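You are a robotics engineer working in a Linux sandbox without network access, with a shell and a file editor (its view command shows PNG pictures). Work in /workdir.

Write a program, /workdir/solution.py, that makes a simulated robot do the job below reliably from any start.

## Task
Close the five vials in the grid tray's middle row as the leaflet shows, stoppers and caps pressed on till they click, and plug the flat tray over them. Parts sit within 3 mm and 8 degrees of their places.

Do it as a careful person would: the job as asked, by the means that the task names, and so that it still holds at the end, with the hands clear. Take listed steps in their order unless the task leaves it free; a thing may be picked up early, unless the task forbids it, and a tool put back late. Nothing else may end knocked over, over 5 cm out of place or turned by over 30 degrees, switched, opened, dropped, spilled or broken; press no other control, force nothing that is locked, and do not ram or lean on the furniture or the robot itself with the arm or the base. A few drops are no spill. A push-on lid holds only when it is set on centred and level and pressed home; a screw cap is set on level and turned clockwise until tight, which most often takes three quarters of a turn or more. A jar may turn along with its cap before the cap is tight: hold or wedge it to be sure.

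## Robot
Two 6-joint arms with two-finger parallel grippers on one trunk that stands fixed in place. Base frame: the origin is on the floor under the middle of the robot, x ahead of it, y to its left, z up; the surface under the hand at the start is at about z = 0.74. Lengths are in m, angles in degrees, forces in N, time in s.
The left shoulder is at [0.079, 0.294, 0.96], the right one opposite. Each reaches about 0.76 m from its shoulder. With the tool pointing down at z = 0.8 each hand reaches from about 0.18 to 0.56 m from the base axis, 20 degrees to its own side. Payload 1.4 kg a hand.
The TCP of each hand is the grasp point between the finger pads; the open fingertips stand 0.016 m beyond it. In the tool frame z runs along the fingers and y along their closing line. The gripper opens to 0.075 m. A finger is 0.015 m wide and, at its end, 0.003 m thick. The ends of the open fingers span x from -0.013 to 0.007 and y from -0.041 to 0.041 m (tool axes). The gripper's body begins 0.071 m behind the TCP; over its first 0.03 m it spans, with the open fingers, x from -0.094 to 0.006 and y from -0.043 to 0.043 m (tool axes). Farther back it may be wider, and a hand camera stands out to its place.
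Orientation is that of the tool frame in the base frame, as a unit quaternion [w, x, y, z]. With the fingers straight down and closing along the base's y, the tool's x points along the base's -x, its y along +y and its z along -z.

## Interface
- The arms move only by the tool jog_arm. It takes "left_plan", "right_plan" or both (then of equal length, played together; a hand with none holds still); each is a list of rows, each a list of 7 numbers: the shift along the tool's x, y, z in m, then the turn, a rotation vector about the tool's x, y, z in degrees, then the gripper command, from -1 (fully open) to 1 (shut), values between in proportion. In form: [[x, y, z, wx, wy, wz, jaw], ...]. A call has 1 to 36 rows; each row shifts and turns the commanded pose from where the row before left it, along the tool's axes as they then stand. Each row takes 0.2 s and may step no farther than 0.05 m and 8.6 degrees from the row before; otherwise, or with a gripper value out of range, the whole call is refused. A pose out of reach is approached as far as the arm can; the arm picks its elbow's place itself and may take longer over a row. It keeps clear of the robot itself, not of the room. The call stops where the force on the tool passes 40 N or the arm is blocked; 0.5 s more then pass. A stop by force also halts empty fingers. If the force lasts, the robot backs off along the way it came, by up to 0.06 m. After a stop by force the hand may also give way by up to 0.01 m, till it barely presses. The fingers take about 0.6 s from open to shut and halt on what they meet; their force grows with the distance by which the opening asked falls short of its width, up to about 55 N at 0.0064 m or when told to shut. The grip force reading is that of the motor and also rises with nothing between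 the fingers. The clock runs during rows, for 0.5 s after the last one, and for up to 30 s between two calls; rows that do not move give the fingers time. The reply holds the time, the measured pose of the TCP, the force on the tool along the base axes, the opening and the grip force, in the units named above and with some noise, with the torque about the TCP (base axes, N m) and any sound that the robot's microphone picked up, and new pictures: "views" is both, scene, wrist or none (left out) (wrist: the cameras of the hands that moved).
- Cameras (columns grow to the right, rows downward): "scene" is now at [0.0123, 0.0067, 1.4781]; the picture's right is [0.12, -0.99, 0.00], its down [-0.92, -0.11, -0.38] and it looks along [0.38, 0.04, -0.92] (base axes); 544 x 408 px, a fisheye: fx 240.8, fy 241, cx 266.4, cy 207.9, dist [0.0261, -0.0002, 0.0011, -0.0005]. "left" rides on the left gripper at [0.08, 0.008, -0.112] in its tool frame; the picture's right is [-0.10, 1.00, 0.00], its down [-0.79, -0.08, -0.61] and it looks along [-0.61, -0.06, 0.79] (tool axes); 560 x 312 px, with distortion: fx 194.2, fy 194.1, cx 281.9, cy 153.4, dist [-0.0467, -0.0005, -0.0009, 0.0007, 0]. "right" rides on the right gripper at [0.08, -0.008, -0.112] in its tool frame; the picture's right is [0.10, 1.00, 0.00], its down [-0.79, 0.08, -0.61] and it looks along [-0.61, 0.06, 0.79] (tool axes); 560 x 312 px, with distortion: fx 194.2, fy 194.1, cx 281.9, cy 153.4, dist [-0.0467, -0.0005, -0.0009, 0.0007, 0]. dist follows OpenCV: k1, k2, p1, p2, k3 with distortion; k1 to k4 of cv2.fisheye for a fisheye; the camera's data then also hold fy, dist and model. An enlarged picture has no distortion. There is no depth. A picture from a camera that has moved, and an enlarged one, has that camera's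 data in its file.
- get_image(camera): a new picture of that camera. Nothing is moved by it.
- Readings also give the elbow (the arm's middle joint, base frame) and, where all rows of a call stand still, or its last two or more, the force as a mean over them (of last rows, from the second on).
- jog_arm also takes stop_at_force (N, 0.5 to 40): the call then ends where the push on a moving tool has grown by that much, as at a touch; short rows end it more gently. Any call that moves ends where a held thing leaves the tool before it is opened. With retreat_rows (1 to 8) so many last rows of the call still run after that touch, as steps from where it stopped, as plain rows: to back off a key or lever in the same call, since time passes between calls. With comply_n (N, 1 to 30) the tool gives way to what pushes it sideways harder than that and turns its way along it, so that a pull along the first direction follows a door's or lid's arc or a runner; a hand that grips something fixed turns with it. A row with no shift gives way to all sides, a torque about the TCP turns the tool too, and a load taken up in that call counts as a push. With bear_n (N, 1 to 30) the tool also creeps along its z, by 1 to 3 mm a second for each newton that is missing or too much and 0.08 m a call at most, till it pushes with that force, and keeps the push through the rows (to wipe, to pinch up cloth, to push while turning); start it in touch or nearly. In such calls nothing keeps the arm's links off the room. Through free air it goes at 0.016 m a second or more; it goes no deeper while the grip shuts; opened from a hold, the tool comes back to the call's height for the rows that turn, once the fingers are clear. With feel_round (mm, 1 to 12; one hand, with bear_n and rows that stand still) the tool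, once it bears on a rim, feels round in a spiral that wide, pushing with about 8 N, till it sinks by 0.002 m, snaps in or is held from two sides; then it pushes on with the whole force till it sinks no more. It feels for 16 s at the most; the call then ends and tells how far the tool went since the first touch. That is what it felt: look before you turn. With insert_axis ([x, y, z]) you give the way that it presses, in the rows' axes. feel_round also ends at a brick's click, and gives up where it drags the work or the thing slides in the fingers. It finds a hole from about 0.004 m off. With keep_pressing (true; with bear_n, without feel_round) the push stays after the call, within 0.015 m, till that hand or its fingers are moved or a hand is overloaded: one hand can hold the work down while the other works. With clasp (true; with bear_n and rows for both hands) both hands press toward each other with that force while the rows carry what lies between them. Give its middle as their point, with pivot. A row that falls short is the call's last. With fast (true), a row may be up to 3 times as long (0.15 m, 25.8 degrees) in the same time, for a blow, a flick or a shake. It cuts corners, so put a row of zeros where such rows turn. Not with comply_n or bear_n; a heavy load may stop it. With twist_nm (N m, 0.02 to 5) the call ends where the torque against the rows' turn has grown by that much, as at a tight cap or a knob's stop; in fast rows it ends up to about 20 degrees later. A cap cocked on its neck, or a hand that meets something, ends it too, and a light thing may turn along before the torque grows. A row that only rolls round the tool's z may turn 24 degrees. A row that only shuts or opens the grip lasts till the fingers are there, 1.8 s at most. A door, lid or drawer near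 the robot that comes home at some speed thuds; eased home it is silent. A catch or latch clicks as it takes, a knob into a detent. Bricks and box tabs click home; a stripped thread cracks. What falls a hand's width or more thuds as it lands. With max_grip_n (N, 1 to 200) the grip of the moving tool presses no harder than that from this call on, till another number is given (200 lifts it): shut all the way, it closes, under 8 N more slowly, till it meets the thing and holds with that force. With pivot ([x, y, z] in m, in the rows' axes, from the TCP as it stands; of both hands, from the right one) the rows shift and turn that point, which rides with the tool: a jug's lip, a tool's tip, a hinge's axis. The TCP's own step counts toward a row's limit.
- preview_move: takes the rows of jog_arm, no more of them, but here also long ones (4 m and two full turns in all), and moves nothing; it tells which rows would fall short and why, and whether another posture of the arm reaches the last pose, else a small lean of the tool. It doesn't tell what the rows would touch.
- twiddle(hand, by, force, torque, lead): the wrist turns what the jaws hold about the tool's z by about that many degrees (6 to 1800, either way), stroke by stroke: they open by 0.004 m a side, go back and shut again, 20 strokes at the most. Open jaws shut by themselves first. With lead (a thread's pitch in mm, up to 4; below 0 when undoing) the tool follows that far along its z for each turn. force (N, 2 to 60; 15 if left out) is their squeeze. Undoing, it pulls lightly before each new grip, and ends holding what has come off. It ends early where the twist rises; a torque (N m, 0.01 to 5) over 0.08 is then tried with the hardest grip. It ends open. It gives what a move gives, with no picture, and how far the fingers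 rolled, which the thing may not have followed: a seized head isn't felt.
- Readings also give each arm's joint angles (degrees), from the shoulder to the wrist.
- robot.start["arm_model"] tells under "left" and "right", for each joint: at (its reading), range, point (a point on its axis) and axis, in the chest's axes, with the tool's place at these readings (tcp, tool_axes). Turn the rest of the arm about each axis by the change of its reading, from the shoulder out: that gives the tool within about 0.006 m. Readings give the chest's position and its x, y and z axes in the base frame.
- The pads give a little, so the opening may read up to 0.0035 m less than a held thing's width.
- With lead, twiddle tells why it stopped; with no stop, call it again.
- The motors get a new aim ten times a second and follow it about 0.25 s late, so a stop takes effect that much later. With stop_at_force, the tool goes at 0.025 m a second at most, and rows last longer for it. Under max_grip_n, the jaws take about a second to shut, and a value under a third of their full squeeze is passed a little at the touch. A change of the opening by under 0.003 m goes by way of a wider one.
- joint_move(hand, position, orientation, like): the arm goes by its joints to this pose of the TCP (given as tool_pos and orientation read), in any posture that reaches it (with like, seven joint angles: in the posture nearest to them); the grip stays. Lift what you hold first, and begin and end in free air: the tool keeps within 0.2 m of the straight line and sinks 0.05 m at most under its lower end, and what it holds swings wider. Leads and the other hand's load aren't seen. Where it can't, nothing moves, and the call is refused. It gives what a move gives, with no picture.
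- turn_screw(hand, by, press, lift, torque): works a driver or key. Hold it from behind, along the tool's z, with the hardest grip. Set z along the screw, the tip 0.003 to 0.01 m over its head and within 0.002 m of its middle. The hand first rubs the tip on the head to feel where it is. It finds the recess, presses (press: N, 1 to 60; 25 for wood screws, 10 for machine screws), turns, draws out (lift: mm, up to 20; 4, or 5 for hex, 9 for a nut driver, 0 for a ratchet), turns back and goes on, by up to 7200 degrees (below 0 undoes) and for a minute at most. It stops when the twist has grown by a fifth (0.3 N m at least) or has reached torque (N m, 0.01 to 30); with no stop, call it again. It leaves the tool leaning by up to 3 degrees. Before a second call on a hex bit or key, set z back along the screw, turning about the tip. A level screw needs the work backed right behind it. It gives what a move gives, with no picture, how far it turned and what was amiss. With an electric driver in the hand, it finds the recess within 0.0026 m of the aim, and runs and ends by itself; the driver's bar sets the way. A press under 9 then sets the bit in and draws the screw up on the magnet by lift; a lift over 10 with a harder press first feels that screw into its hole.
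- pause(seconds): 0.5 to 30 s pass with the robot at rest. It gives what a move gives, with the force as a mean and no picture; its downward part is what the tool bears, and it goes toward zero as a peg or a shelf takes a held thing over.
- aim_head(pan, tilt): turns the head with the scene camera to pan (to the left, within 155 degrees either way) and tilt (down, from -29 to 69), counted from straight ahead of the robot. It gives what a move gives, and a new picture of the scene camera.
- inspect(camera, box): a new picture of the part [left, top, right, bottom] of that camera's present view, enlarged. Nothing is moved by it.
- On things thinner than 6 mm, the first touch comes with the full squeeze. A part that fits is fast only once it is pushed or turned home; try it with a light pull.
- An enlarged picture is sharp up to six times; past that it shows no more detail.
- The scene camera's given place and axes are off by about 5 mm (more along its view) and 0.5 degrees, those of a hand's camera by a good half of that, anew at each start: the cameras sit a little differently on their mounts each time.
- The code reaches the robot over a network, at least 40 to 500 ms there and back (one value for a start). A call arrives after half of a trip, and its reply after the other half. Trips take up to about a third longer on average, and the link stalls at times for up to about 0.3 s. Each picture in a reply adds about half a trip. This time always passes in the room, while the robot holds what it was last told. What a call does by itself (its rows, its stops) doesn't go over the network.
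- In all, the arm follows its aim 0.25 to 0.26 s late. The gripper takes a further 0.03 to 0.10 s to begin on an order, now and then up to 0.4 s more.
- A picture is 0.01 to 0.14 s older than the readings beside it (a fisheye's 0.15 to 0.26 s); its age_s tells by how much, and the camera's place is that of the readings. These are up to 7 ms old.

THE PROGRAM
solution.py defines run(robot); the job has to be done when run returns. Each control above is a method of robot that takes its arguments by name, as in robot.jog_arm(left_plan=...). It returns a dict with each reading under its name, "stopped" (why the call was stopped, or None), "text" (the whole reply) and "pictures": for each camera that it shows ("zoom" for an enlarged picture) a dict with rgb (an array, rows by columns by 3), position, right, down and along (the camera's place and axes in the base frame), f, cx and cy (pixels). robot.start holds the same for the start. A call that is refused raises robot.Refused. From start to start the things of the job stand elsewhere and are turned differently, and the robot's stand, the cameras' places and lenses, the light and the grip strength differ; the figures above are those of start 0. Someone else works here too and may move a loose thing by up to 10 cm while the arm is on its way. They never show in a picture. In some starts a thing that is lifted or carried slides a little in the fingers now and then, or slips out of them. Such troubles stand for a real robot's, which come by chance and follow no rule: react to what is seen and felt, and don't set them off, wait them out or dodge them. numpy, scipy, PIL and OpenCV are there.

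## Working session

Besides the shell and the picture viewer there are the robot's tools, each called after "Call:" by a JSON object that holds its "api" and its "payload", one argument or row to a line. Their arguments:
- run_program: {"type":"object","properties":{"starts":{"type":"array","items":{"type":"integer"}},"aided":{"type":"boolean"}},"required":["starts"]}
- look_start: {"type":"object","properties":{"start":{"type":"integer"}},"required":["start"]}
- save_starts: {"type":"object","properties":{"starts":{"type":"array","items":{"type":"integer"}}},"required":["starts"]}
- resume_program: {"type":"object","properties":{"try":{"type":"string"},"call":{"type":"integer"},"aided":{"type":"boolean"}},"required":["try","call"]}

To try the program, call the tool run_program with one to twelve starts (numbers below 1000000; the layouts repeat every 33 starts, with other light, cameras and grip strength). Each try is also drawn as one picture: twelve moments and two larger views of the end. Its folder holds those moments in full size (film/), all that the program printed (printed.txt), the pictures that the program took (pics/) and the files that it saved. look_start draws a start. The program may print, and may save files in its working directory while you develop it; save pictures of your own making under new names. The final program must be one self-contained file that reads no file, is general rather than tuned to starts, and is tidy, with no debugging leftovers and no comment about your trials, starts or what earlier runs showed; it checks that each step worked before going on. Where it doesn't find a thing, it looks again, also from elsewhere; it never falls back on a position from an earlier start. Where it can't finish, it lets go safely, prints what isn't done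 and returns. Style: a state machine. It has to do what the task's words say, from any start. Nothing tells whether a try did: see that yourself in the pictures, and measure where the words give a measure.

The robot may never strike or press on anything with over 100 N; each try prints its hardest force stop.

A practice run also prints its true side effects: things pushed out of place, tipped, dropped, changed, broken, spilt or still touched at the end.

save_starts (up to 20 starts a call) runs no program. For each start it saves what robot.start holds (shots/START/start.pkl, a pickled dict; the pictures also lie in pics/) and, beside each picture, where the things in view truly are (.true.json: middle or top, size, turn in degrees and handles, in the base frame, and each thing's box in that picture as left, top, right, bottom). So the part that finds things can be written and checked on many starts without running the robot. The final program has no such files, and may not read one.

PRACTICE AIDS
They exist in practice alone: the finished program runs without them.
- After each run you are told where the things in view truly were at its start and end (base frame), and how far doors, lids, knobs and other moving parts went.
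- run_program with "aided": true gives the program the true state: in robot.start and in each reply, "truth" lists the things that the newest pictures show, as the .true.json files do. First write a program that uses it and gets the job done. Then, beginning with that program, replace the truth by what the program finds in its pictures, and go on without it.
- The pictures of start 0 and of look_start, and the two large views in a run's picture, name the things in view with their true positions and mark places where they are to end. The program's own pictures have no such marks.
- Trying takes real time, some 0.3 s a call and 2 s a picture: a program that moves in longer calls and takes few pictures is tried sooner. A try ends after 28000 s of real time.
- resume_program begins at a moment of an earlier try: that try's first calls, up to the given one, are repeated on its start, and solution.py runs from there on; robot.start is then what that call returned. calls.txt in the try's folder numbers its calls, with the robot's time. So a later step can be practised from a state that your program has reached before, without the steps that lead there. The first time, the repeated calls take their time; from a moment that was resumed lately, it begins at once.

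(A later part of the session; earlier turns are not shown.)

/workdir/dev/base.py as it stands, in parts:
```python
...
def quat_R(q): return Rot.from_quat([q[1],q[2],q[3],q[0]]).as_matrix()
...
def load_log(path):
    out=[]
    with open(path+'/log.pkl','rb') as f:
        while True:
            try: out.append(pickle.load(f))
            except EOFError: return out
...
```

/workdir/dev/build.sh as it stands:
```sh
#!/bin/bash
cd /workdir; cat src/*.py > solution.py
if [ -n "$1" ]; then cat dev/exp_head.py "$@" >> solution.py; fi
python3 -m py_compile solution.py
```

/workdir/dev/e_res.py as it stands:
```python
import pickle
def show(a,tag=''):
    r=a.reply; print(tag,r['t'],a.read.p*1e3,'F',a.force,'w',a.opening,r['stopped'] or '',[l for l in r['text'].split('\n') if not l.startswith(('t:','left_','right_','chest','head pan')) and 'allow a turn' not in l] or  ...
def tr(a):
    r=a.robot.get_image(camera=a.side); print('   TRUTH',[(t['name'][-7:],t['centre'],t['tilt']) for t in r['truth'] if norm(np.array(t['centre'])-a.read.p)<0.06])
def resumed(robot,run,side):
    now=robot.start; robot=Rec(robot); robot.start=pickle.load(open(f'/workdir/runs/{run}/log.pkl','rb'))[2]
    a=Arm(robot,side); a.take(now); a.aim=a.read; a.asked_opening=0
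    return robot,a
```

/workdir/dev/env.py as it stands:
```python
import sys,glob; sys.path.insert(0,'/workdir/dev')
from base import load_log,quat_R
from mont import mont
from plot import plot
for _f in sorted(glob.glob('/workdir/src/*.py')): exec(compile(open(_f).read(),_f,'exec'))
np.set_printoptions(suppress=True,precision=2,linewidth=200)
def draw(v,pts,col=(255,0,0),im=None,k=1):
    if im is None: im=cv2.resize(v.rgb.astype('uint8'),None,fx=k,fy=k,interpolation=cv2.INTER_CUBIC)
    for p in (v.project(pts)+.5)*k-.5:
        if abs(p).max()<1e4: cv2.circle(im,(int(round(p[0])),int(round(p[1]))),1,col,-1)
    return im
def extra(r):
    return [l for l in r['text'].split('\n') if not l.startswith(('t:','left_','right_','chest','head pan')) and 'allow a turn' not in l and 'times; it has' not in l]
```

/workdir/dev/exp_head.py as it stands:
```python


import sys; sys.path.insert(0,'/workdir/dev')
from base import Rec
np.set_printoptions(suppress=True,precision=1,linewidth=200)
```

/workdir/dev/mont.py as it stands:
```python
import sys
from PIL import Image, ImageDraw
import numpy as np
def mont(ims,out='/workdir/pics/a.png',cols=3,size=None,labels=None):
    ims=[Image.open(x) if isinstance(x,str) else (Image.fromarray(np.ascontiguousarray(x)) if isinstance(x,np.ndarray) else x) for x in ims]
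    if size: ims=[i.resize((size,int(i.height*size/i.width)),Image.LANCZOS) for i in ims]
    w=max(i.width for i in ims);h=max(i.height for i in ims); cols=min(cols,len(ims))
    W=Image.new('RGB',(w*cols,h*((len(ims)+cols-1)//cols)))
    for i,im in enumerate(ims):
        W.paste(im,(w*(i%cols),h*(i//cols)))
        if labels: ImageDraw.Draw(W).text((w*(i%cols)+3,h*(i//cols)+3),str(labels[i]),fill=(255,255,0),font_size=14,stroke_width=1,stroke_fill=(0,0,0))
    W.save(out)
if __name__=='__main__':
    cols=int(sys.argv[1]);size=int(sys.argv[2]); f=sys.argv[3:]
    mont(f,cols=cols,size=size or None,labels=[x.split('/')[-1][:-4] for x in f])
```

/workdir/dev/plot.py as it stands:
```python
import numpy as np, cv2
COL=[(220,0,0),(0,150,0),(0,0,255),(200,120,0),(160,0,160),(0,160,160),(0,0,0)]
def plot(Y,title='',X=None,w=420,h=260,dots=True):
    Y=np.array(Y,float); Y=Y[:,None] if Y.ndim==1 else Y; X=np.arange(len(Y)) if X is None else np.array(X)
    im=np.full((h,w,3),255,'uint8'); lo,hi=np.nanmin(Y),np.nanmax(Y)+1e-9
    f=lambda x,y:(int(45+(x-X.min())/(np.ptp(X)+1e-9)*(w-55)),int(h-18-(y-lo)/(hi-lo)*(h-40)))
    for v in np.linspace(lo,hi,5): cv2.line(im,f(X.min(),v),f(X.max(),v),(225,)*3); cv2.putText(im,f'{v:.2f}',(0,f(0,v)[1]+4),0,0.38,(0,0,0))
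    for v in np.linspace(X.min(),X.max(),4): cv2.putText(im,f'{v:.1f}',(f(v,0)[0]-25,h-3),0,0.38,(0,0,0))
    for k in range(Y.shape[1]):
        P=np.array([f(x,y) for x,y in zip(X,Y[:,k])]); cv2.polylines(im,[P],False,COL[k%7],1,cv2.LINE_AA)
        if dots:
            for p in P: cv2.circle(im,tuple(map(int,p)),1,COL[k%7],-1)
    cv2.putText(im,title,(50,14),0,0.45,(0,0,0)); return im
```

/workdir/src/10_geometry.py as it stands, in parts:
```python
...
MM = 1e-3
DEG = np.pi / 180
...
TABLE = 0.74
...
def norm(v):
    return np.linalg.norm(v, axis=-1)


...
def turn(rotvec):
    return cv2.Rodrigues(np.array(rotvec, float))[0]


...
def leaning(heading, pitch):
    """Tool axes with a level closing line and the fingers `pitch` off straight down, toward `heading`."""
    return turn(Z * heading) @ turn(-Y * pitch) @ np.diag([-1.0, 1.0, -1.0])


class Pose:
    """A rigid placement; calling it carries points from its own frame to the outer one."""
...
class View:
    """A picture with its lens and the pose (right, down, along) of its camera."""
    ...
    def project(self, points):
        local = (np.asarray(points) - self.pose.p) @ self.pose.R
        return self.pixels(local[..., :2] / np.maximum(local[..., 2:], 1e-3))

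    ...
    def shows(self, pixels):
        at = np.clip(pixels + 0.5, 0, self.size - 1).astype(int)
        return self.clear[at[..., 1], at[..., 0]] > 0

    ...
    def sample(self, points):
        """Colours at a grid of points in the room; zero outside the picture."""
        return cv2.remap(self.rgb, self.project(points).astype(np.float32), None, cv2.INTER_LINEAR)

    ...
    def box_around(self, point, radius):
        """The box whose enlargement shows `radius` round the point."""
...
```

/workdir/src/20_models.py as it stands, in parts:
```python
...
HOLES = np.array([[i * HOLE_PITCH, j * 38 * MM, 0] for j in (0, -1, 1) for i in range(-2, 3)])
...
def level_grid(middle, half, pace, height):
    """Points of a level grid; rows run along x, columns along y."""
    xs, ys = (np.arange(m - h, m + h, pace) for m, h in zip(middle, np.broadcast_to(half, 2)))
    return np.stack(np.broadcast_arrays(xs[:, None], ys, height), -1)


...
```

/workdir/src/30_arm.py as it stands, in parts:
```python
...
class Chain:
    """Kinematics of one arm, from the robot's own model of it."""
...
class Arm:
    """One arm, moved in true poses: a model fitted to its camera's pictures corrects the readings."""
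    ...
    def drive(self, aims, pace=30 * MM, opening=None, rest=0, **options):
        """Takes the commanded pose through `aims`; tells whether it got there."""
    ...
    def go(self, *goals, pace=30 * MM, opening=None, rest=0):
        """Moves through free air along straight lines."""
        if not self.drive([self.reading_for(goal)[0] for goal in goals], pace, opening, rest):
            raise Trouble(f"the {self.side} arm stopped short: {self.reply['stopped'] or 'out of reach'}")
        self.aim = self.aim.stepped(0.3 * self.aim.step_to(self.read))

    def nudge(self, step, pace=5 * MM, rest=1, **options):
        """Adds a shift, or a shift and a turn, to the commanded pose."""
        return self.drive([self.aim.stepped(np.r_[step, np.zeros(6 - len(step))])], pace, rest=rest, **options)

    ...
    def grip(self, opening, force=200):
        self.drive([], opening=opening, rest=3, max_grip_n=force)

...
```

Call:
{"api": "resume_program", "payload": {
  "try": "010_start4",
  "call": 180,
  "aided": true
}}

```text
start 4: the program ran to its end; ended at 229 s after 21 calls; force stops 0; side effects: close cap0 is still touched; picture: runs/012_start4/film.png
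truly, at the start (base frame, m): long white grid tray middle [0.531, 0.056, 0.754], turned 94.0 degrees; powder vial middle [0.418, 0.342, 0.764], turned -56.0 degrees; powder vial middle [0.297, 0.387, 0.764], turned -107.0 degrees; powder vial middle [0.379, 0.258, 0.764], turned -41.0 degrees; powder vial middle [0.561, 0.39, 0.764], turned 99.0 degrees; powder vial middle [0.321, 0.254, 0.764], turned 176.0 degrees; flat white cover tray middle [0.52, -0.264, 0.774], turned -2.0 degrees; long grey stopper middle [0.464, 0.247, 0.746], turned -80.0 degrees; blue vial cap middle [0.392, -0.022, 0.747], turned 38.0 degrees; long grey stopper middle [0.421, 0.124, 0.746], turned 166.0 degrees; blue vial cap middle [0.329, 0.128, 0.747], turned 20.0 degrees; long grey stopper middle [0.426, 0.26, 0.746], turned -5.0 degrees; blue vial cap middle [0.311, -0.014, 0.747], turned -36.0 degrees; long grey stopper middle [0.428, -0.069, 0.746], turned 173.0 degrees; blue vial cap middle [0.343, 0.061, 0.747], turned -57.0 degrees; long grey stopper middle [0.535, 0.332, 0.746], turned 172.0 degrees
truly, at the end (base frame, m): long white grid tray middle [0.532, 0.055, 0.754], turned 94.0 degrees; powder vial middle [0.531, 0.099, 0.776], turned -141.0 degrees; powder vial middle [0.379, 0.258, 0.764], turned -41.0 degrees; powder vial middle [0.561, 0.39, 0.764], turned 99.0 degrees; powder vial middle [0.321, 0.254, 0.764], turned 176.0 degrees; flat white cover tray middle [0.52, -0.264, 0.774], turned -2.0 degrees; blue vial cap middle [0.532, 0.098, 0.8], turned 69.0 degrees; blue vial cap middle [0.329, 0.128, 0.747], turned 20.0 degrees; blue vial cap middle [0.311, -0.014, 0.747], turned -36.0 degrees; blue vial cap middle [0.343, 0.061, 0.747], turned -57.0 degrees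; long grey stopper middle [0.535, 0.332, 0.746], turned 172.0 degrees; blue vial cap middle [0.361, -0.077, 0.747], turned 93.0 degrees; leaflet middle [0.744, 0.13, 0.873], turned -92.0 degrees; agar dish middle [0.375, -0.445, 0.746], turned 90.0 degrees; agar dish middle [0.375, -0.375, 0.746], turned 90.0 degrees; agar dish middle [0.45, -0.48, 0.746], turned 90.0 degrees
 204.2 [523.7  93.9 815.8] F [-3.7  1.9  9.4] w 0.0241  
   TRUTH [('er vial', [0.529, 0.099, 0.776], 1), ('ial cap', [0.53, 0.098, 0.801], 1), ('stopper', [0.529, 0.098, 0.797], 1)]
lift 205.8 [524.9  93.3 821.4] F [ 0.5 -0.3 -1.1] w 0.0241  
   TRUTH [('er vial', [0.529, 0.099, 0.776], 2), ('ial cap', [0.53, 0.098, 0.804], 1), ('stopper', [0.53, 0.098, 0.798], 2)]
back 207.2 [523.1  94.  817.3] F [0.2 0.5 4.1] w 0.0241  
   TRUTH [('er vial', [0.529, 0.099, 0.776], 0), ('ial cap', [0.529, 0.099, 0.801], 1), ('stopper', [0.529, 0.099, 0.798], 0)]
bear 6 210.0 [523.9  93.9 815.4] F [-5.4  2.6  7.4] w 0.0241  ['heard: snap']
   TRUTH [('er vial', [0.529, 0.099, 0.776], 0), ('ial cap', [0.529, 0.099, 0.8], 1), ('stopper', [0.529, 0.099, 0.797], 0)]
bear 10 212.8 [524.   94.  814.7] F [-4.5  2.  11.8] w 0.0241  
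   TRUTH [('er vial', [0.53, 0.099, 0.776], 0), ('ial cap', [0.53, 0.099, 0.8], 0), ('stopper', [0.53, 0.099, 0.797], 0)]
bear 14 215.6 [524.2  94.  813.5] F [-7.7  3.6 15.1] w 0.0241  
   TRUTH [('er vial', [0.53, 0.099, 0.776], 0), ('ial cap', [0.53, 0.099, 0.8], 0), ('stopper', [0.53, 0.099, 0.797], 0)]
bear 18 218.4 [524.8  95.  813.2] F [-8.8  3.7 18.5] w 0.0241  
   TRUTH [('er vial', [0.53, 0.099, 0.776], 1), ('ial cap', [0.53, 0.099, 0.8], 0), ('stopper', [0.53, 0.099, 0.797], 1)]
bear 22 221.2 [525.2  94.8 812.3] F [-8.9  3.8 22. ] w 0.0241  
   TRUTH [('er vial', [0.53, 0.099, 0.776], 1), ('ial cap', [0.53, 0.099, 0.8], 1), ('stopper', [0.53, 0.099, 0.797], 1)]
bear 26 224.0 [525.9  94.5 811.5] F [-9.4  3.4 25.3] w 0.0241  
   TRUTH [('er vial', [0.53, 0.099, 0.776], 1), ('ial cap', [0.531, 0.098, 0.8], 1), ('stopper', [0.531, 0.098, 0.797], 1)]
bear 30 226.8 [525.4  95.1 808.6] F [-7.5  2.6 28.6] w 0.0241  
   TRUTH [('er vial', [0.531, 0.099, 0.776], 2), ('ial cap', [0.531, 0.098, 0.8], 2), ('stopper', [0.531, 0.098, 0.797], 2)]
lift 228.6 [527.   94.7 813.9] F [-9.   2.1 14.6] w 0.0241  
   TRUTH [('er vial', [0.531, 0.099, 0.776], 2), ('ial cap', [0.532, 0.098, 0.8], 2), ('stopper', [0.531, 0.098, 0.797], 2)]
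```

```bash
cd /workdir && cat > dev/e2.py <<'E'
def run(robot):
    robot,a=resumed(robot,'010_start4','left'); a.asked_opening=0.04
    a.drive([],rest=4); G=Pose([0.5222,0.0942,0.8185],a.read.R); a.drive([G],pace=0.008,rest=2)
    for i in range(4): a.nudge(0.7*(G.p-a.read.p))
    show(a); a.grip(0); tr(a)
    a.nudge(Z*14*MM); show(a,'lift'); tr(a)
E
dev/build.sh dev/e_res.py dev/e2.py
```

```text
(no output)
```

Call:
{"api": "resume_program", "payload": {
  "try": "010_start4",
  "call": 206,
  "aided": true
}}

```text
start 4: the program ran to its end; ended at 238 s after 10 calls; force stops 0; side effects: close cap0 is still touched; picture: runs/013_start4/film.png
truly, at the start (base frame, m): long white grid tray middle [0.531, 0.056, 0.754], turned 94.0 degrees; powder vial middle [0.418, 0.342, 0.764], turned -56.0 degrees; powder vial middle [0.297, 0.387, 0.764], turned -107.0 degrees; powder vial middle [0.379, 0.258, 0.764], turned -41.0 degrees; powder vial middle [0.561, 0.39, 0.764], turned 99.0 degrees; powder vial middle [0.321, 0.254, 0.764], turned 176.0 degrees; flat white cover tray middle [0.52, -0.264, 0.774], turned -2.0 degrees; long grey stopper middle [0.464, 0.247, 0.746], turned -80.0 degrees; blue vial cap middle [0.392, -0.022, 0.747], turned 38.0 degrees; long grey stopper middle [0.421, 0.124, 0.746], turned 166.0 degrees; blue vial cap middle [0.329, 0.128, 0.747], turned 20.0 degrees; long grey stopper middle [0.426, 0.26, 0.746], turned -5.0 degrees; blue vial cap middle [0.311, -0.014, 0.747], turned -36.0 degrees; long grey stopper middle [0.428, -0.069, 0.746], turned 173.0 degrees; blue vial cap middle [0.343, 0.061, 0.747], turned -57.0 degrees; long grey stopper middle [0.535, 0.332, 0.746], turned 172.0 degrees
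truly, at the end (base frame, m): long white grid tray middle [0.532, 0.055, 0.754], turned 94.0 degrees; powder vial middle [0.529, 0.099, 0.776], turned -139.0 degrees; powder vial middle [0.379, 0.258, 0.764], turned -41.0 degrees; powder vial middle [0.561, 0.39, 0.764], turned 99.0 degrees; powder vial middle [0.321, 0.254, 0.764], turned 176.0 degrees; flat white cover tray middle [0.52, -0.264, 0.774], turned -2.0 degrees; blue vial cap middle [0.529, 0.098, 0.808], turned 72.0 degrees; blue vial cap middle [0.329, 0.128, 0.747], turned 20.0 degrees; blue vial cap middle [0.311, -0.014, 0.747], turned -36.0 degrees; blue vial cap middle [0.343, 0.061, 0.747], turned -57.0 degrees; long grey stopper middle [0.535, 0.332, 0.746], turned 172.0 degrees; blue vial cap middle [0.361, -0.077, 0.747], turned 93.0 degrees; leaflet middle [0.744, 0.13, 0.873], turned -92.0 degrees; agar dish middle [0.375, -0.445, 0.746], turned 90.0 degrees; agar dish middle [0.375, -0.375, 0.746], turned 90.0 degrees; agar dish middle [0.45, -0.48, 0.746], turned 90.0 degrees
 234.4 [523.6  93.5 819.6] F [-8.9  3.1  0.8] w 0.0402  
   TRUTH [('er vial', [0.529, 0.099, 0.776], 0), ('ial cap', [0.529, 0.098, 0.801], 0)]
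lift 237.4 [523.7  92.4 827.6] F [ 0.  -0.3 -3.5] w 0.0243  
   TRUTH [('er vial', [0.529, 0.099, 0.776], 0), ('ial cap', [0.529, 0.098, 0.808], 0)]
```

```bash
cd /workdir
cat dev/t4.py; sed -n '/^def run/,$p' runs/008_start7/solution.py
```

```text
import sys; sys.path.insert(0,'dev')
from base import *; from plot import plot; from mont import mont
L=load_log('runs/008_start7'); K=Kin(L[0][2]['arm_model']['left'],np.array(L[0][2]['chest position']))
L=[r for n,k,r in L[2:]]
P=np.array([r['left_tool_pos'] for r in L])*1e3; F=np.array([r['left_ft_force'] for r in L])
Q=np.degrees([K.ik(np.array(r['left_tool_pos']),quat_R(r['left_orientation']))[0] for r in L])
ims=[plot(Q[40*j:40*j+41]-Q[40*j],f'joint {j+1}') for j in range(5)]
ims+=[plot(P[40*j:40*j+41]-P[40*j],f'axis {j-5}') for j in range(5,8)]
ims+=[plot(P[321:-1]-P[321],'press pos'),plot(F[321:-1],'press F'),plot(Q[321:-1]-Q[321],'press q'),plot(F[200:321],'F free')]
mont(ims,cols=4)
print([r['stopped'] for r in L if r['stopped']],np.mean([r['wall'] for r in L]))
def run(robot):
    robot=Rec(robot); L=Hand(robot,'left'); Rh=Hand(robot,'right')
    Rh.go([0.16,-0.55,1.02],tool_R(-65,0))
    K=Kin(robot.start['arm_model']['left'],np.array(robot.start['chest position']))
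    L.go([0.53,0.1,0.85],tool_R(-20,25),hold=3,jaw=1)
    q,_=K.ik(L.p,L.R)
    for j,st in enumerate((0.05,0.06,0.08,0.12,0.15)):
        for sg,n in ((1,10),(-1,20),(1,10)):
            for i in range(n):
                q[j]+=np.radians(st*sg); L.go(*K.fk(q))
    for ax in range(3):
        for sg,n in ((1,10),(-1,20),(1,10)):
            for i in range(n): L.go(L.p+np.eye(3)[ax]*0.0005*sg)
    L.go([0.55,0.105,0.80],hold=2)
    for i in range(30):
        r=L.go(L.p-[0,0,0.002],hold=1)
        if r['stopped'] or r['left_ft_force'][2]>33: break
    for i in range(12): r=L.go(L.p+[0,0,0.003],hold=1)
    L.go(L.p+[0,0,0.05])
```

```bash
cd /workdir && python3 dev/t4.py
```

```text
[] 0.36445487113226027
```

View /workdir/pics/a.png

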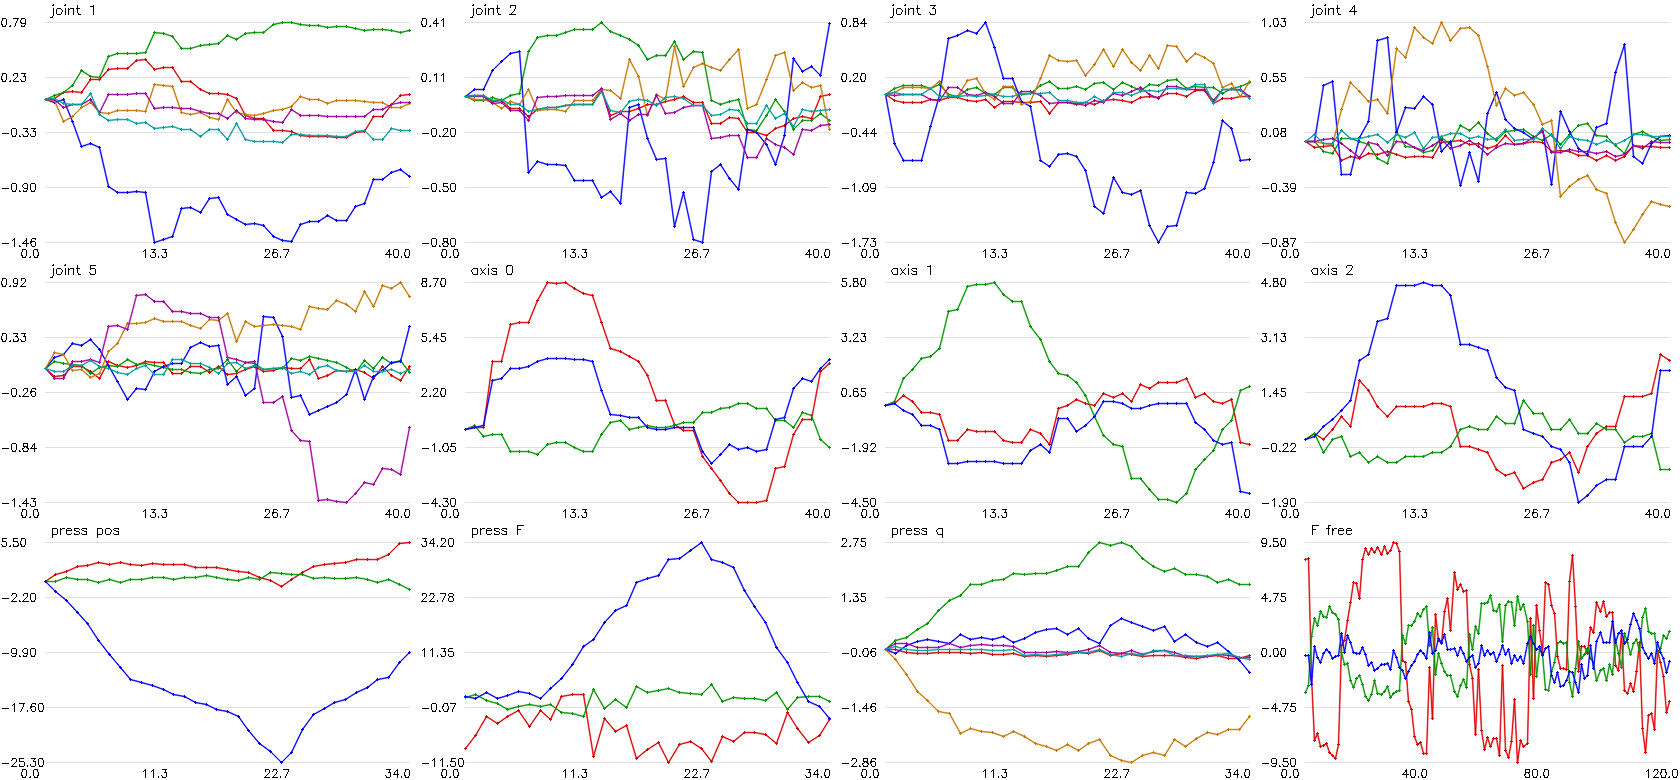

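```bash
cd /workdir && cat > dev/e3.py <<'E'
def run(robot):
    robot=Rec(robot); a=Arm(robot,'left'); b=Arm(robot,'right'); b.go(Pose([0.16,-0.55,1.0],leaning(-65*DEG,10*DEG)))
    def stats(tag,E):
        E=np.array(E)*1e3; print(tag,'mean',np.round(E.mean(0),2).tolist(),'std',np.round(E.std(0),2).tolist(),'max',np.round(abs(E-E.mean(0)).max(0),1).tolist())
    for P,hd,pt in (([0.50,0.1,0.83],-20,22),([0.6,0.0,0.83],-28,45)):
        G=Pose(P,leaning(hd*DEG,pt*DEG)); a.drive([G+Z*.03,G],rest=5,opening=0.02); Rm=turn(Z*hd*DEG); err=lambda:(a.read.p-a.aim.p)@Rm
        E=[]
        for i in range(8): a.drive([],rest=1); E.append(err())
        stats('still',E)
        for up,n,rest in ((10,1,0),(10,2,2),(10,5,0),(10,10,0),(20,2,0),(5,1,0),(5,3,0)):
            E=[]
            for i in range(10):
                a.drive([G+Z*up*MM],pace=0.01); a.drive([G],pace=up*MM/n*1.001,rest=rest); E.append(err())
            stats(f'updown {up} {n} {rest}',E)
        for st in (1,2,3):
            a.drive([G+Z*(st*14+5)*MM]); a.drive([G+Z*(st*14)*MM]); E=[]
            for i in range(14): a.nudge(-Z*st*MM,rest=0); E.append(err())
            stats(f'steps {st}',E)
        for nm,d in (('r',Rm[:,0]),('rz',Rm[:,0]+Z),('r-z',Rm[:,0]-Z),('all',Rm[:,0]+Rm[:,1]+Z)):
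            E=[]
            for i in range(10):
                a.drive([G+d*k*MM for k in (5,-4,3,-2,1,0)]); E.append(err())
            stats('dither '+nm,E)
        E=[]
        for i in range(10):
            a.drive([G+Z*10*MM],pace=0.01); a.drive([G],pace=0.005,stop_at_force=12); E.append(err())
        stats('saf',E)
        a.drive([G+Z*.03])
E
dev/build.sh dev/e3.py
```

```text
(no output)
```

Call:
{"api": "run_program", "payload": {
  "starts": [7],
  "aided": true
}}

```text
start 7: the program ran to its end; ended at 638 s after 517 calls; force stops 0; side effects: none; picture: runs/014_start7/film.png
truly, at the start (base frame, m): long white grid tray middle [0.534, 0.081, 0.754], turned -93.0 degrees; powder vial middle [0.405, -0.026, 0.764], turned -21.0 degrees; powder vial middle [0.334, 0.331, 0.764], turned 2.0 degrees; powder vial middle [0.352, 0.193, 0.764], turned -71.0 degrees; powder vial middle [0.366, 0.259, 0.764], turned -57.0 degrees; powder vial middle [0.43, 0.2, 0.764], turned -47.0 degrees; flat white cover tray middle [0.55, -0.261, 0.774], turned -178.0 degrees; long grey stopper middle [0.298, 0.236, 0.746], turned -125.0 degrees; blue vial cap middle [0.311, -0.037, 0.747], turned -39.0 degrees; long grey stopper middle [0.372, 0.374, 0.746], turned 9.0 degrees; blue vial cap middle [0.279, 0.039, 0.747], turned 114.0 degrees; long grey stopper middle [0.442, 0.3, 0.746], turned -108.0 degrees; blue vial cap middle [0.303, -0.134, 0.747], turned 72.0 degrees; long grey stopper middle [0.29, 0.323, 0.746], turned -158.0 degrees; blue vial cap middle [0.295, 0.171, 0.747], turned 139.0 degrees; long grey stopper middle [0.585, 0.36, 0.746], turned -132.0 degrees
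truly, at the end (base frame, m): long white grid tray middle [0.534, 0.081, 0.754], turned -93.0 degrees; powder vial middle [0.405, -0.026, 0.764], turned -21.0 degrees; powder vial middle [0.334, 0.331, 0.764], turned 2.0 degrees; powder vial middle [0.352, 0.193, 0.764], turned -71.0 degrees; powder vial middle [0.366, 0.259, 0.764], turned -57.0 degrees; powder vial middle [0.43, 0.2, 0.764], turned -47.0 degrees; flat white cover tray middle [0.55, -0.261, 0.774], turned -178.0 degrees; long grey stopper middle [0.298, 0.236, 0.746], turned -125.0 degrees; blue vial cap middle [0.311, -0.037, 0.747], turned -39.0 degrees; long grey stopper middle [0.372, 0.374, 0.746], turned 9.0 degrees; blue vial cap middle [0.279, 0.039, 0.747], turned 114.0 degrees; long grey stopper middle [0.442, 0.3, 0.746], turned -108.0 degrees; blue vial cap middle [0.303, -0.134, 0.747], turned 72.0 degrees; long grey stopper middle [0.29, 0.323, 0.746], turned -158.0 degrees; blue vial cap middle [0.295, 0.171, 0.747], turned 139.0 degrees; blue vial cap middle [0.366, -0.122, 0.747], turned -158.0 degrees
ill mean [-2.21, -0.59, 1.65] std [0.14, 0.12, 0.17] max [0.2, 0.2, 0.2]
updown 10 1 0 mean [-0.68, -1.23, 1.86] std [0.74, 0.43, 0.46] max [1.2, 1.0, 0.9]
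updown 10 2 2 mean [0.36, -1.18, 1.55] std [0.59, 0.59, 0.66] max [1.3, 1.1, 1.6]
updown 10 5 0 mean [2.17, -0.93, 0.77] std [1.29, 0.32, 0.51] max [2.9, 0.7, 1.0]
updown 10 10 0 mean [2.19, -0.77, 0.09] std [0.85, 0.3, 0.73] max [1.7, 0.5, 1.5]
updown 20 2 0 mean [0.55, -0.6, 1.53] std [0.73, 0.53, 0.43] max [1.4, 1.2, 0.7]
updown 5 1 0 mean [2.98, -0.79, 1.08] std [0.72, 0.59, 0.42] max [1.5, 0.9, 0.9]
updown 5 3 0 mean [3.14, -0.73, 1.59] std [0.74, 0.3, 0.64] max [1.4, 0.5, 1.1]
steps 1 mean [2.33, -0.69, 2.29] std [0.23, 0.38, 0.98] max [0.4, 0.7, 1.9]
steps 2 mean [3.23, -0.58, 3.34] std [0.33, 0.33, 0.64] max [0.6, 0.8, 1.5]
steps 3 mean [3.17, -0.68, 2.51] std [0.73, 0.27, 1.27] max [1.5, 0.4, 3.4]
dither r mean [5.24, -0.88, 0.92] std [0.81, 0.34, 0.74] max [1.6, 0.7, 1.3]
dither rz mean [4.95, -0.68, 0.91] std [0.56, 0.47, 0.38] max [0.9, 1.2, 0.7]
dither r-z mean [5.43, -0.56, 1.42] std [0.44, 0.38, 0.51] max [1.1, 0.7, 0.8]
dither all mean [4.95, -0.75, 1.41] std [0.79, 0.43, 0.67] max [1.9, 0.8, 1.6]
saf mean [5.17, -0.32, 4.0] std [0.88, 0.24, 0.53] max [1.6, 0.4, 1.3]
still mean [5.22, 2.93, 2.29] std [0.04, 0.04, 0.08] max [0.1, 0.1, 0.1]
updown 10 1 0 mean [6.19, 1.71, 3.2] std [0.49, 0.64, 0.82] max [0.8, 1.2, 1.2]
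updown 10 2 2 mean [6.51, 1.3, 2.33] std [0.38, 0.38, 0.36] max [1.0, 0.8, 0.8]
updown 10 5 0 mean [6.48, 1.4, 2.4] std [0.48, 0.27, 0.84] max [1.1, 0.5, 1.3]
updown 10 10 0 mean [6.33, 1.49, 2.08] std [0.5, 0.35, 1.01] max [1.0, 0.7, 1.9]
updown 20 2 0 mean [5.57, 1.07, 1.86] std [0.34, 0.31, 0.56] max [0.7, 0.6, 1.1]
updown 5 1 0 mean [6.45, 1.79, 0.42] std [1.05, 0.42, 1.47] max [1.7, 0.7, 2.8]
updown 5 3 0 mean [6.95, 1.01, -0.07] std [0.99, 0.43, 1.48] max [2.2, 0.8, 3.3]
steps 1 mean [5.84, 1.06, -1.06] std [0.61, 0.32, 1.61] max [1.1, 0.6, 2.5]
steps 2 mean [6.38, 1.27, -0.29] std [0.41, 0.29, 0.89] max [1.1, 0.5, 1.7]
steps 3 mean [6.29, 1.1, 0.36] std [0.43, 0.62, 0.54] max [0.8, 1.3, 1.1]
dither r mean [5.95, 0.91, -3.72] std [0.9, 0.43, 1.04] max [1.6, 0.8, 2.0]
dither rz mean [5.29, 0.77, -4.01] std [0.87, 0.4, 1.11] max [1.6, 0.8, 2.0]
dither r-z mean [5.67, 1.05, -3.32] std [0.56, 0.38, 1.03] max [1.1, 0.7, 1.4]
dither all mean [5.97, 1.33, -3.07] std [0.82, 0.31, 0.98] max [1.6, 0.6, 1.8]
saf mean [5.17, 1.21, -1.01] std [0.74, 0.25, 1.28] max [1.1, 0.5, 2.7]
```

```bash
cd /workdir
python3 - <<'E'
import sys,pickle,json; sys.path.insert(0,'dev')
from env import *
np.set_printoptions(precision=4)
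for s in (0,5):
  S=pickle.load(open(f'shots/{s}/start.pkl','rb'))
  for h in ('left','right'):
    m=S['arm_model'][h]; c=Chain(m,np.array(S['chest position']))
    if s==0 and h=='left': print(m['range'],m.keys())
    q=np.array([0,0,90,0,90,0])*DEG
    link=Pose()
    for ax,p,a in zip(c.axes,c.points,q-c.home):
        print('  ',link.R@ax,link(p)); R=turn(ax*a); link=link@Pose(p-R@p,R)
    t=link@c.tool; print(h,t.p,t.R.round(3).tolist())
for s in range(20):
    T=json.load(open(f'shots/{s}/pics/000_scene.true.json'))['things']
    t=[t for t in T if 'grid' in t['name']][0]; P=Pose(t['centre'],turn(Z*t['yaw']*DEG))(HOLES[:5])
    r=np.minimum(norm(P[:,:2]-[.06,.3]),norm(P[:,:2]-[.06,-.3])); cv=[t for t in T if 'cover' in t['name']]
    print(s,t['centre'][:2],t['yaw'],'maxr',r.max().round(3),[(c['centre'],c['yaw'],c['tilt']) for c in cv],[(c['centre'],c['size'],c['yaw'],c['tilt']) for c in T if 'leaf' in c['name']])
E
```

```text
[[-148.0, 173.0], [-88.0, 118.0], [0.0, 0.0], [2.0, 175.0], [-88.0, 88.0], [2.0, 178.0], [-118.0, 118.0]] dict_keys(['at', 'range', 'point', 'axis', 'slides', 'tcp', 'tool_axes'])
   [ 0.  0. -1.] [0.0599 0.3    0.9189]
   [-0.0001  1.      0.    ] [0.0799 0.3    0.9598]
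   [-0.0001  1.     -0.    ] [0.0799 0.3    1.2238]
   [-0.0001  1.     -0.    ] [0.3249 0.3    1.2838]
   [-0. -0.  1.] [0.3989 0.3    1.3233]
   [-1.      0.     -0.0001] [0.4342 0.3    1.2838]
left [0.5652 0.3    1.2398] [[0.0, -0.0, 1.0], [0.0, 1.0, 0.0], [-1.0, 0.0, 0.0]]
   [0. 0. 1.] [ 0.0599 -0.3     0.9189]
   [-0.  1.  0.] [ 0.0799 -0.3     0.9598]
   [-0.  1. -0.] [ 0.0799 -0.2999  1.2238]
   [-0.  1.  0.] [ 0.3249 -0.3     1.2838]
   [-0.0001 -0.     -1.    ] [ 0.3989 -0.3     1.3233]
   [ 1. -0. -0.] [ 0.4342 -0.3     1.2837]
right [ 0.5652 -0.3     1.2397] [[-0.0, 0.0, 1.0], [0.0, 1.0, -0.0], [-1.0, 0.0, -0.0]]
   [ 0.  0. -1.] [0.0601 0.2999 0.9192]
   [0. 1. 0.] [0.0801 0.2998 0.9601]
   [ 0.  1. -0.] [0.0801 0.2999 1.2241]
   [ 0.  1. -0.] [0.325  0.2999 1.2842]
   [-0.0001  0.      1.    ] [0.3991 0.2999 1.3237]
   [-1.      0.0001 -0.0001] [0.4343 0.2999 1.2842]
left [0.5654 0.2999 1.2402] [[0.0, 0.0, 1.0], [0.0, 1.0, -0.0], [-1.0, 0.0, 0.0]]
   [0. 0. 1.] [ 0.0601 -0.3001  0.9192]
   [0.0001 1.     0.    ] [ 0.0801 -0.3     0.9601]
   [0.0001 1.     0.    ] [ 0.0801 -0.3001  1.224 ]
   [0.0001 1.     0.    ] [ 0.3251 -0.3001  1.2841]
   [-0.0001  0.     -1.    ] [ 0.3992 -0.3001  1.3236]
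   [ 1.     -0.0001 -0.0001] [ 0.4344 -0.3002  1.2841]
right [ 0.5655 -0.3001  1.2401] [[-0.0, 0.0, 1.0], [0.0, 1.0, -0.0], [-1.0, 0.0, -0.0]]
0 [0.512, -0.025] -92.0 maxr 0.534 [([0.611, -0.365, 0.774], 180.0, 180)] []
1 [0.569, -0.024] -90.0 maxr 0.581 [([0.637, -0.34, 0.767], -166.0, 90)] []
2 [0.618, 0.019] 90.0 maxr 0.625 [([0.64, -0.275, 0.779], 0.0, 0)] []
3 [0.596, 0.073] -89.0 maxr 0.608 [([0.655, -0.204, 0.779], -130.0, 3)] []
4 [0.531, 0.056] 94.0 maxr 0.555 [([0.52, -0.264, 0.774], -2.0, 0)] []
5 [0.478, 0.063] -91.0 maxr 0.503 [([0.49, -0.225, 0.779], 0.0, 0)] []
6 [0.591, 0.09] -87.0 maxr 0.613 [([0.58, -0.142, 0.779], -172.0, 0)] []
7 [0.534, 0.081] -93.0 maxr 0.553 [([0.55, -0.261, 0.774], -178.0, 0)] []
8 [0.607, 0.071] -90.0 maxr 0.616 [([0.677, -0.104, 0.774], 2.0, 180)] []
9 [0.514, -0.08] 101.0 maxr 0.527 [([0.48, -0.452, 0.781], 10.0, 164)] []
10 [0.64, -0.067] -86.0 maxr 0.64 [([0.562, -0.35, 0.78], -14.0, 2)] []
11 [0.52, -0.02] -90.0 maxr 0.539 [([0.47, -0.296, 0.779], -3.0, 0)] []
12 [0.579, -0.013] 96.0 maxr 0.593 [([0.59, -0.225, 0.779], 0.0, 0)] []
13 [0.547, 0.131] -90.0 maxr 0.551 [([0.632, -0.095, 0.779], 170.0, 0)] []
14 [0.593, -0.019] -90.0 maxr 0.603 [([0.499, -0.271, 0.779], 5.0, 2)] []
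15 [0.59, 0.139] -85.0 maxr 0.592 [([0.584, -0.153, 0.779], -177.0, 0)] []
16 [0.638, 0.008] -84.0 maxr 0.648 [([0.685, -0.206, 0.767], 170.0, 90)] []
17 [0.54, 0.156] -87.0 maxr 0.537 [([0.54, -0.175, 0.779], 0.0, 0)] []
18 [0.51, 0.04] -93.0 maxr 0.537 [([0.567, -0.211, 0.779], 165.0, 0)] []
19 [0.62, -0.07] -90.0 maxr 0.627 [([0.563, -0.419, 0.774], 175.0, 0)] []
```

```bash
cd /workdir && cat > dev/e4.py <<'E'
def run(robot):
    robot=Rec(robot); a=Arm(robot,'left'); b=Arm(robot,'right')
    side=lambda hd,roll,p=90: leaning(hd*DEG,p*DEG)@turn(Z*roll*DEG)
    b.drive([Pose([0.55,-0.3,1.0],side(20,0,70)),Pose([0.50,-0.1,1.0],side(70,0,60))],rest=3); show(b)
    a.drive([Pose([0.62,0.15,0.95],side(-15,0,60))],rest=4); show(a)
    robot.get_image(camera='right')
    r=robot.aim_head(pan=15,tilt=45)
    for roll in (90,0,-90):
        a.drive([Pose([0.62,0.15,1.0],side(-15,roll,90))],rest=4); show(a)
        S=View(robot.get_image(camera='scene')['pictures']['scene']); robot.inspect(camera='scene',box=S.box_around(a.read(-Z*0.11),0.16)); robot.get_image(camera='right')
E
dev/build.sh dev/e_res.py dev/e4.py
```

```text
(no output)
```

Call:
{"api": "run_program", "payload": {
  "starts": [16],
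  "aided": true
}}

```text
start 16: the program ran to its end; ended at 24 s after 16 calls; force stops 0; side effects: none; picture: runs/015_start16/film.png
truly, at the start (base frame, m): long white grid tray middle [0.638, 0.008, 0.754], turned -84.0 degrees; powder vial middle [0.527, 0.244, 0.764], turned 41.0 degrees; powder vial middle [0.475, 0.182, 0.764], turned 165.0 degrees; powder vial middle [0.638, 0.183, 0.764], turned 146.0 degrees; powder vial middle [0.489, -0.03, 0.764], turned -87.0 degrees; powder vial middle [0.404, 0.225, 0.764], turned 26.0 degrees; flat white cover tray middle [0.685, -0.206, 0.767], turned 170.0 degrees; long grey stopper middle [0.465, 0.279, 0.746], turned -119.0 degrees; blue vial cap middle [0.527, 0.017, 0.747], turned 87.0 degrees; blue vial cap middle [0.417, -0.27, 0.747], turned 109.0 degrees; blue vial cap middle [0.394, -0.083, 0.747], turned -169.0 degrees; long grey stopper middle [0.435, -0.041, 0.746], turned 93.0 degrees; blue vial cap middle [0.473, 0.12, 0.747], turned -156.0 degrees; long grey stopper middle [0.429, -0.135, 0.746], turned -88.0 degrees; blue vial cap middle [0.387, 0.117, 0.747], turned 160.0 degrees
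truly, at the end (base frame, m): long white grid tray middle [0.638, 0.008, 0.754], turned -84.0 degrees; powder vial middle [0.527, 0.244, 0.764], turned 41.0 degrees; powder vial middle [0.475, 0.182, 0.764], turned 165.0 degrees; powder vial middle [0.638, 0.183, 0.764], turned 146.0 degrees; powder vial middle [0.489, -0.03, 0.764], turned -87.0 degrees; powder vial middle [0.404, 0.225, 0.764], turned 26.0 degrees; flat white cover tray middle [0.685, -0.206, 0.767], turned 170.0 degrees; long grey stopper middle [0.465, 0.279, 0.746], turned -119.0 degrees; blue vial cap middle [0.527, 0.017, 0.747], turned 87.0 degrees; long grey stopper middle [0.582, 0.213, 0.746], turned -160.0 degrees; blue vial cap middle [0.417, -0.27, 0.747], turned 109.0 degrees; long grey stopper middle [0.71, 0.251, 0.746], turned -87.0 degrees; blue vial cap middle [0.394, -0.083, 0.747], turned -169.0 degrees; long grey stopper middle [0.435, -0.041, 0.746], turned 93.0 degrees; blue vial cap middle [0.473, 0.12, 0.747], turned -156.0 degrees; long grey stopper middle [0.429, -0.135, 0.746], turned -88.0 degrees
 4.8 [500.4 -99.5 999.9] F [-4.9  0.2 -1.1] w 0.0748  
 9.4 [616.8 149.7 950.2] F [-6.7  1.9  0. ] w 0.0753  
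 14.7 [620.1 150.  999.6] F [-0.5 -0.8  3.1] w 0.0753  
 18.9 [620.3 150.5 998.2] F [ 0.2 -0.5 -3.6] w 0.0753  
 23.1 [619.9 149.9 999.6] F [-0.7 -0.3  3.3] w 0.0753
```

```bash
cd /workdir && python3 - <<'E'
import sys; sys.path.insert(0,'dev')
from env import *
L=load_log('runs/015_start16'); ims=[]; k=0
for n,kw,r in L:
    if 'left_tool_pos' in r: T=Pose(r['left_tool_pos'],quat_R(r['left_orientation']))
    if n=='inspect':
        v=View(r['pictures']['zoom']); a=np.arange(-140,140,.5)*MM; b=np.arange(-270,40,.5)*MM
        ax=Y if k==1 else X
        im=v.sample(T(a[:,None,None]*ax+b[None,:,None]*Z)); im=(255*(im/255)**0.55).astype('uint8').copy()
        for u in range(-140,140,20): cv2.line(im,(0,(u+140)*2),(620,(u+140)*2),(255,255,0) if u==0 else (255,90,90),1); cv2.putText(im,str(u),(0,(u+140)*2),0,.4,(255,255,255))
        for u in range(-260,40,20): cv2.line(im,((u+270)*2,0),((u+270)*2,560),(255,255,0) if u==0 else (255,90,90),1); cv2.putText(im,str(-u),((u+270)*2,10),0,.4,(255,255,255))
        ims.append(im); k+=1
ims+=[(255*(r['pictures']['right']['rgb']/255)**.6).astype('uint8') for n,kw,r in L if n=='get_image' and 'right' in r['pictures']][:3]
mont(ims)
E
```

```text
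(no output)
```

View /workdir/pics/a.png

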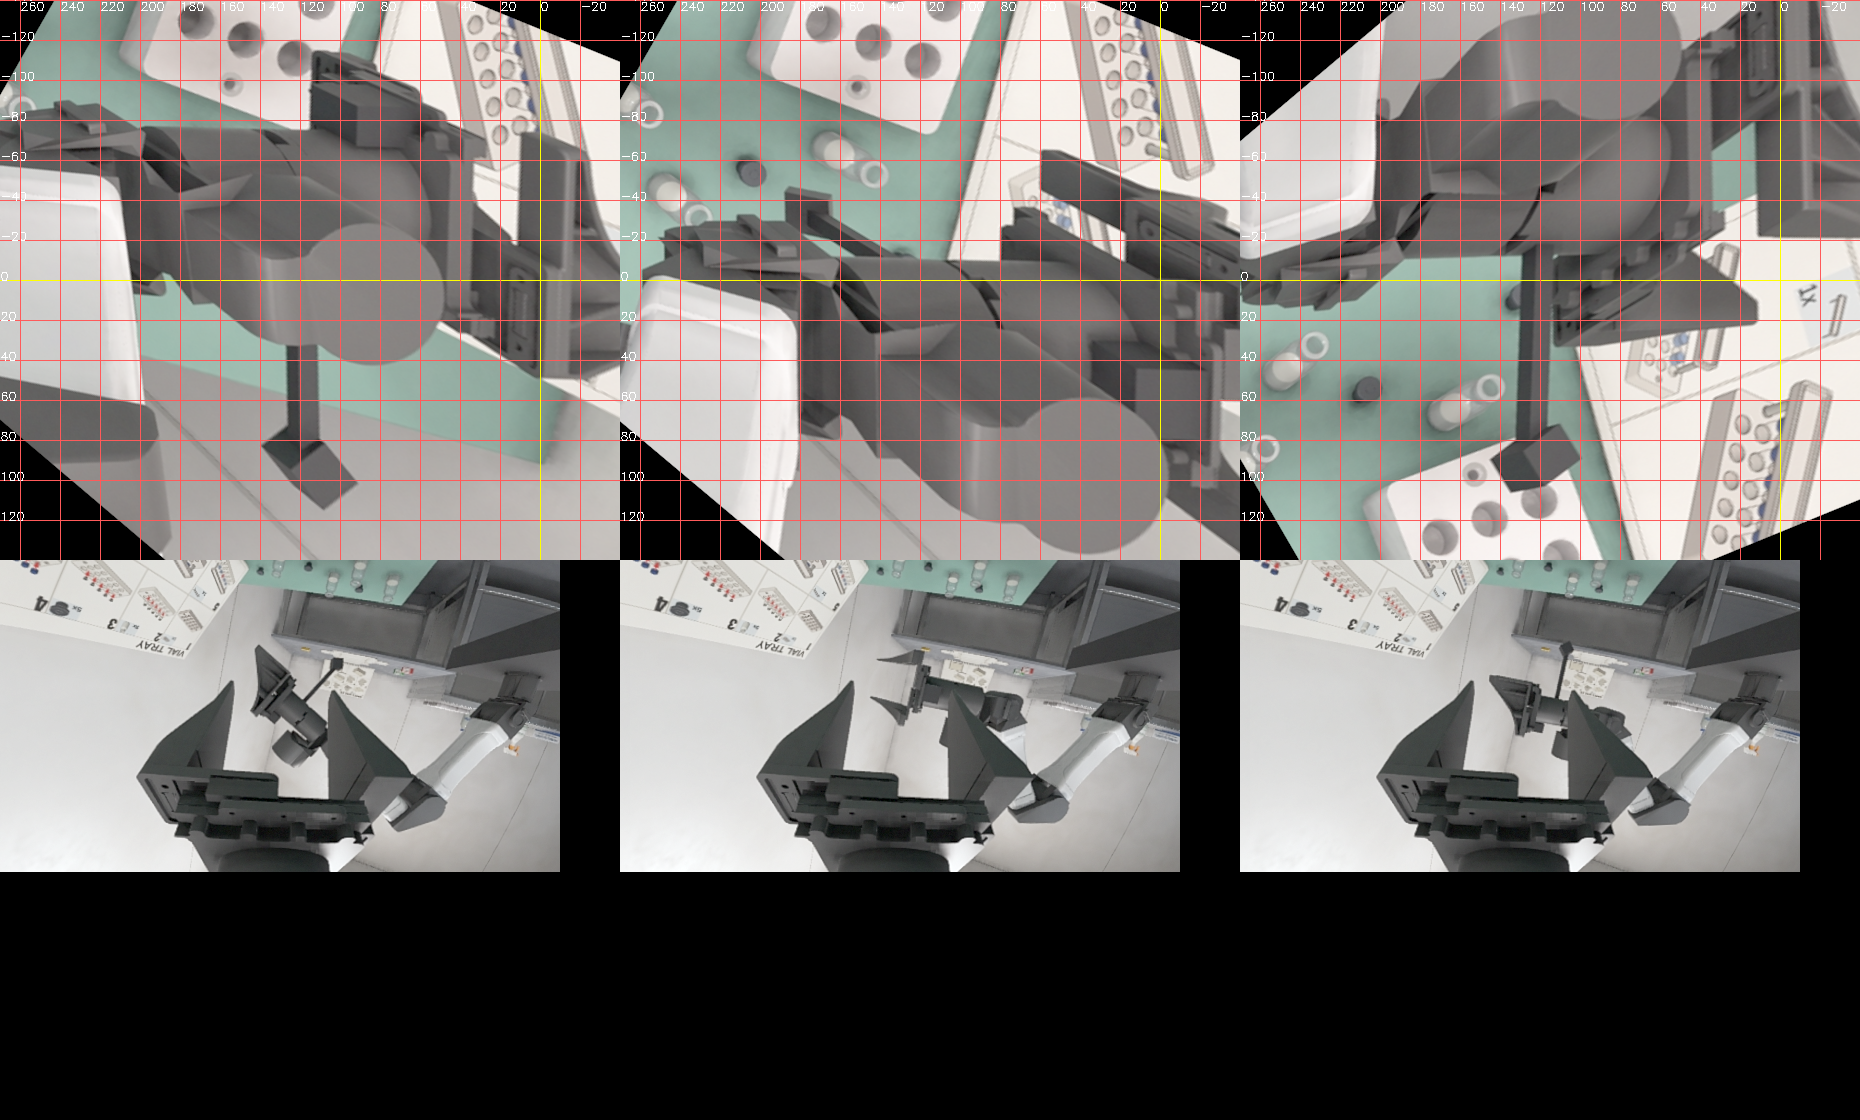

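```bash
cd /workdir
python3 - <<'E'
import sys; sys.path.insert(0,'dev')
from env import *
ims=[]
for s in (0,3,8,9,16,5):
    L=load_log(f'runs/005_start{s}')
    G=level_grid([0.55,-0.03],[0.42,0.65],1.4*MM,TABLE); M=View(L[2][2]['pictures']['scene']).sample(G)
    for n,k,r in L[3:9]:
        v=View(r['pictures']['zoom']); ok=v.shows(v.project(G)); M[ok]=v.sample(G)[ok]
    ims.append(M[::-1,::-1].astype('uint8'))
mont(ims,cols=2)
E
```

```text
(no output)
```

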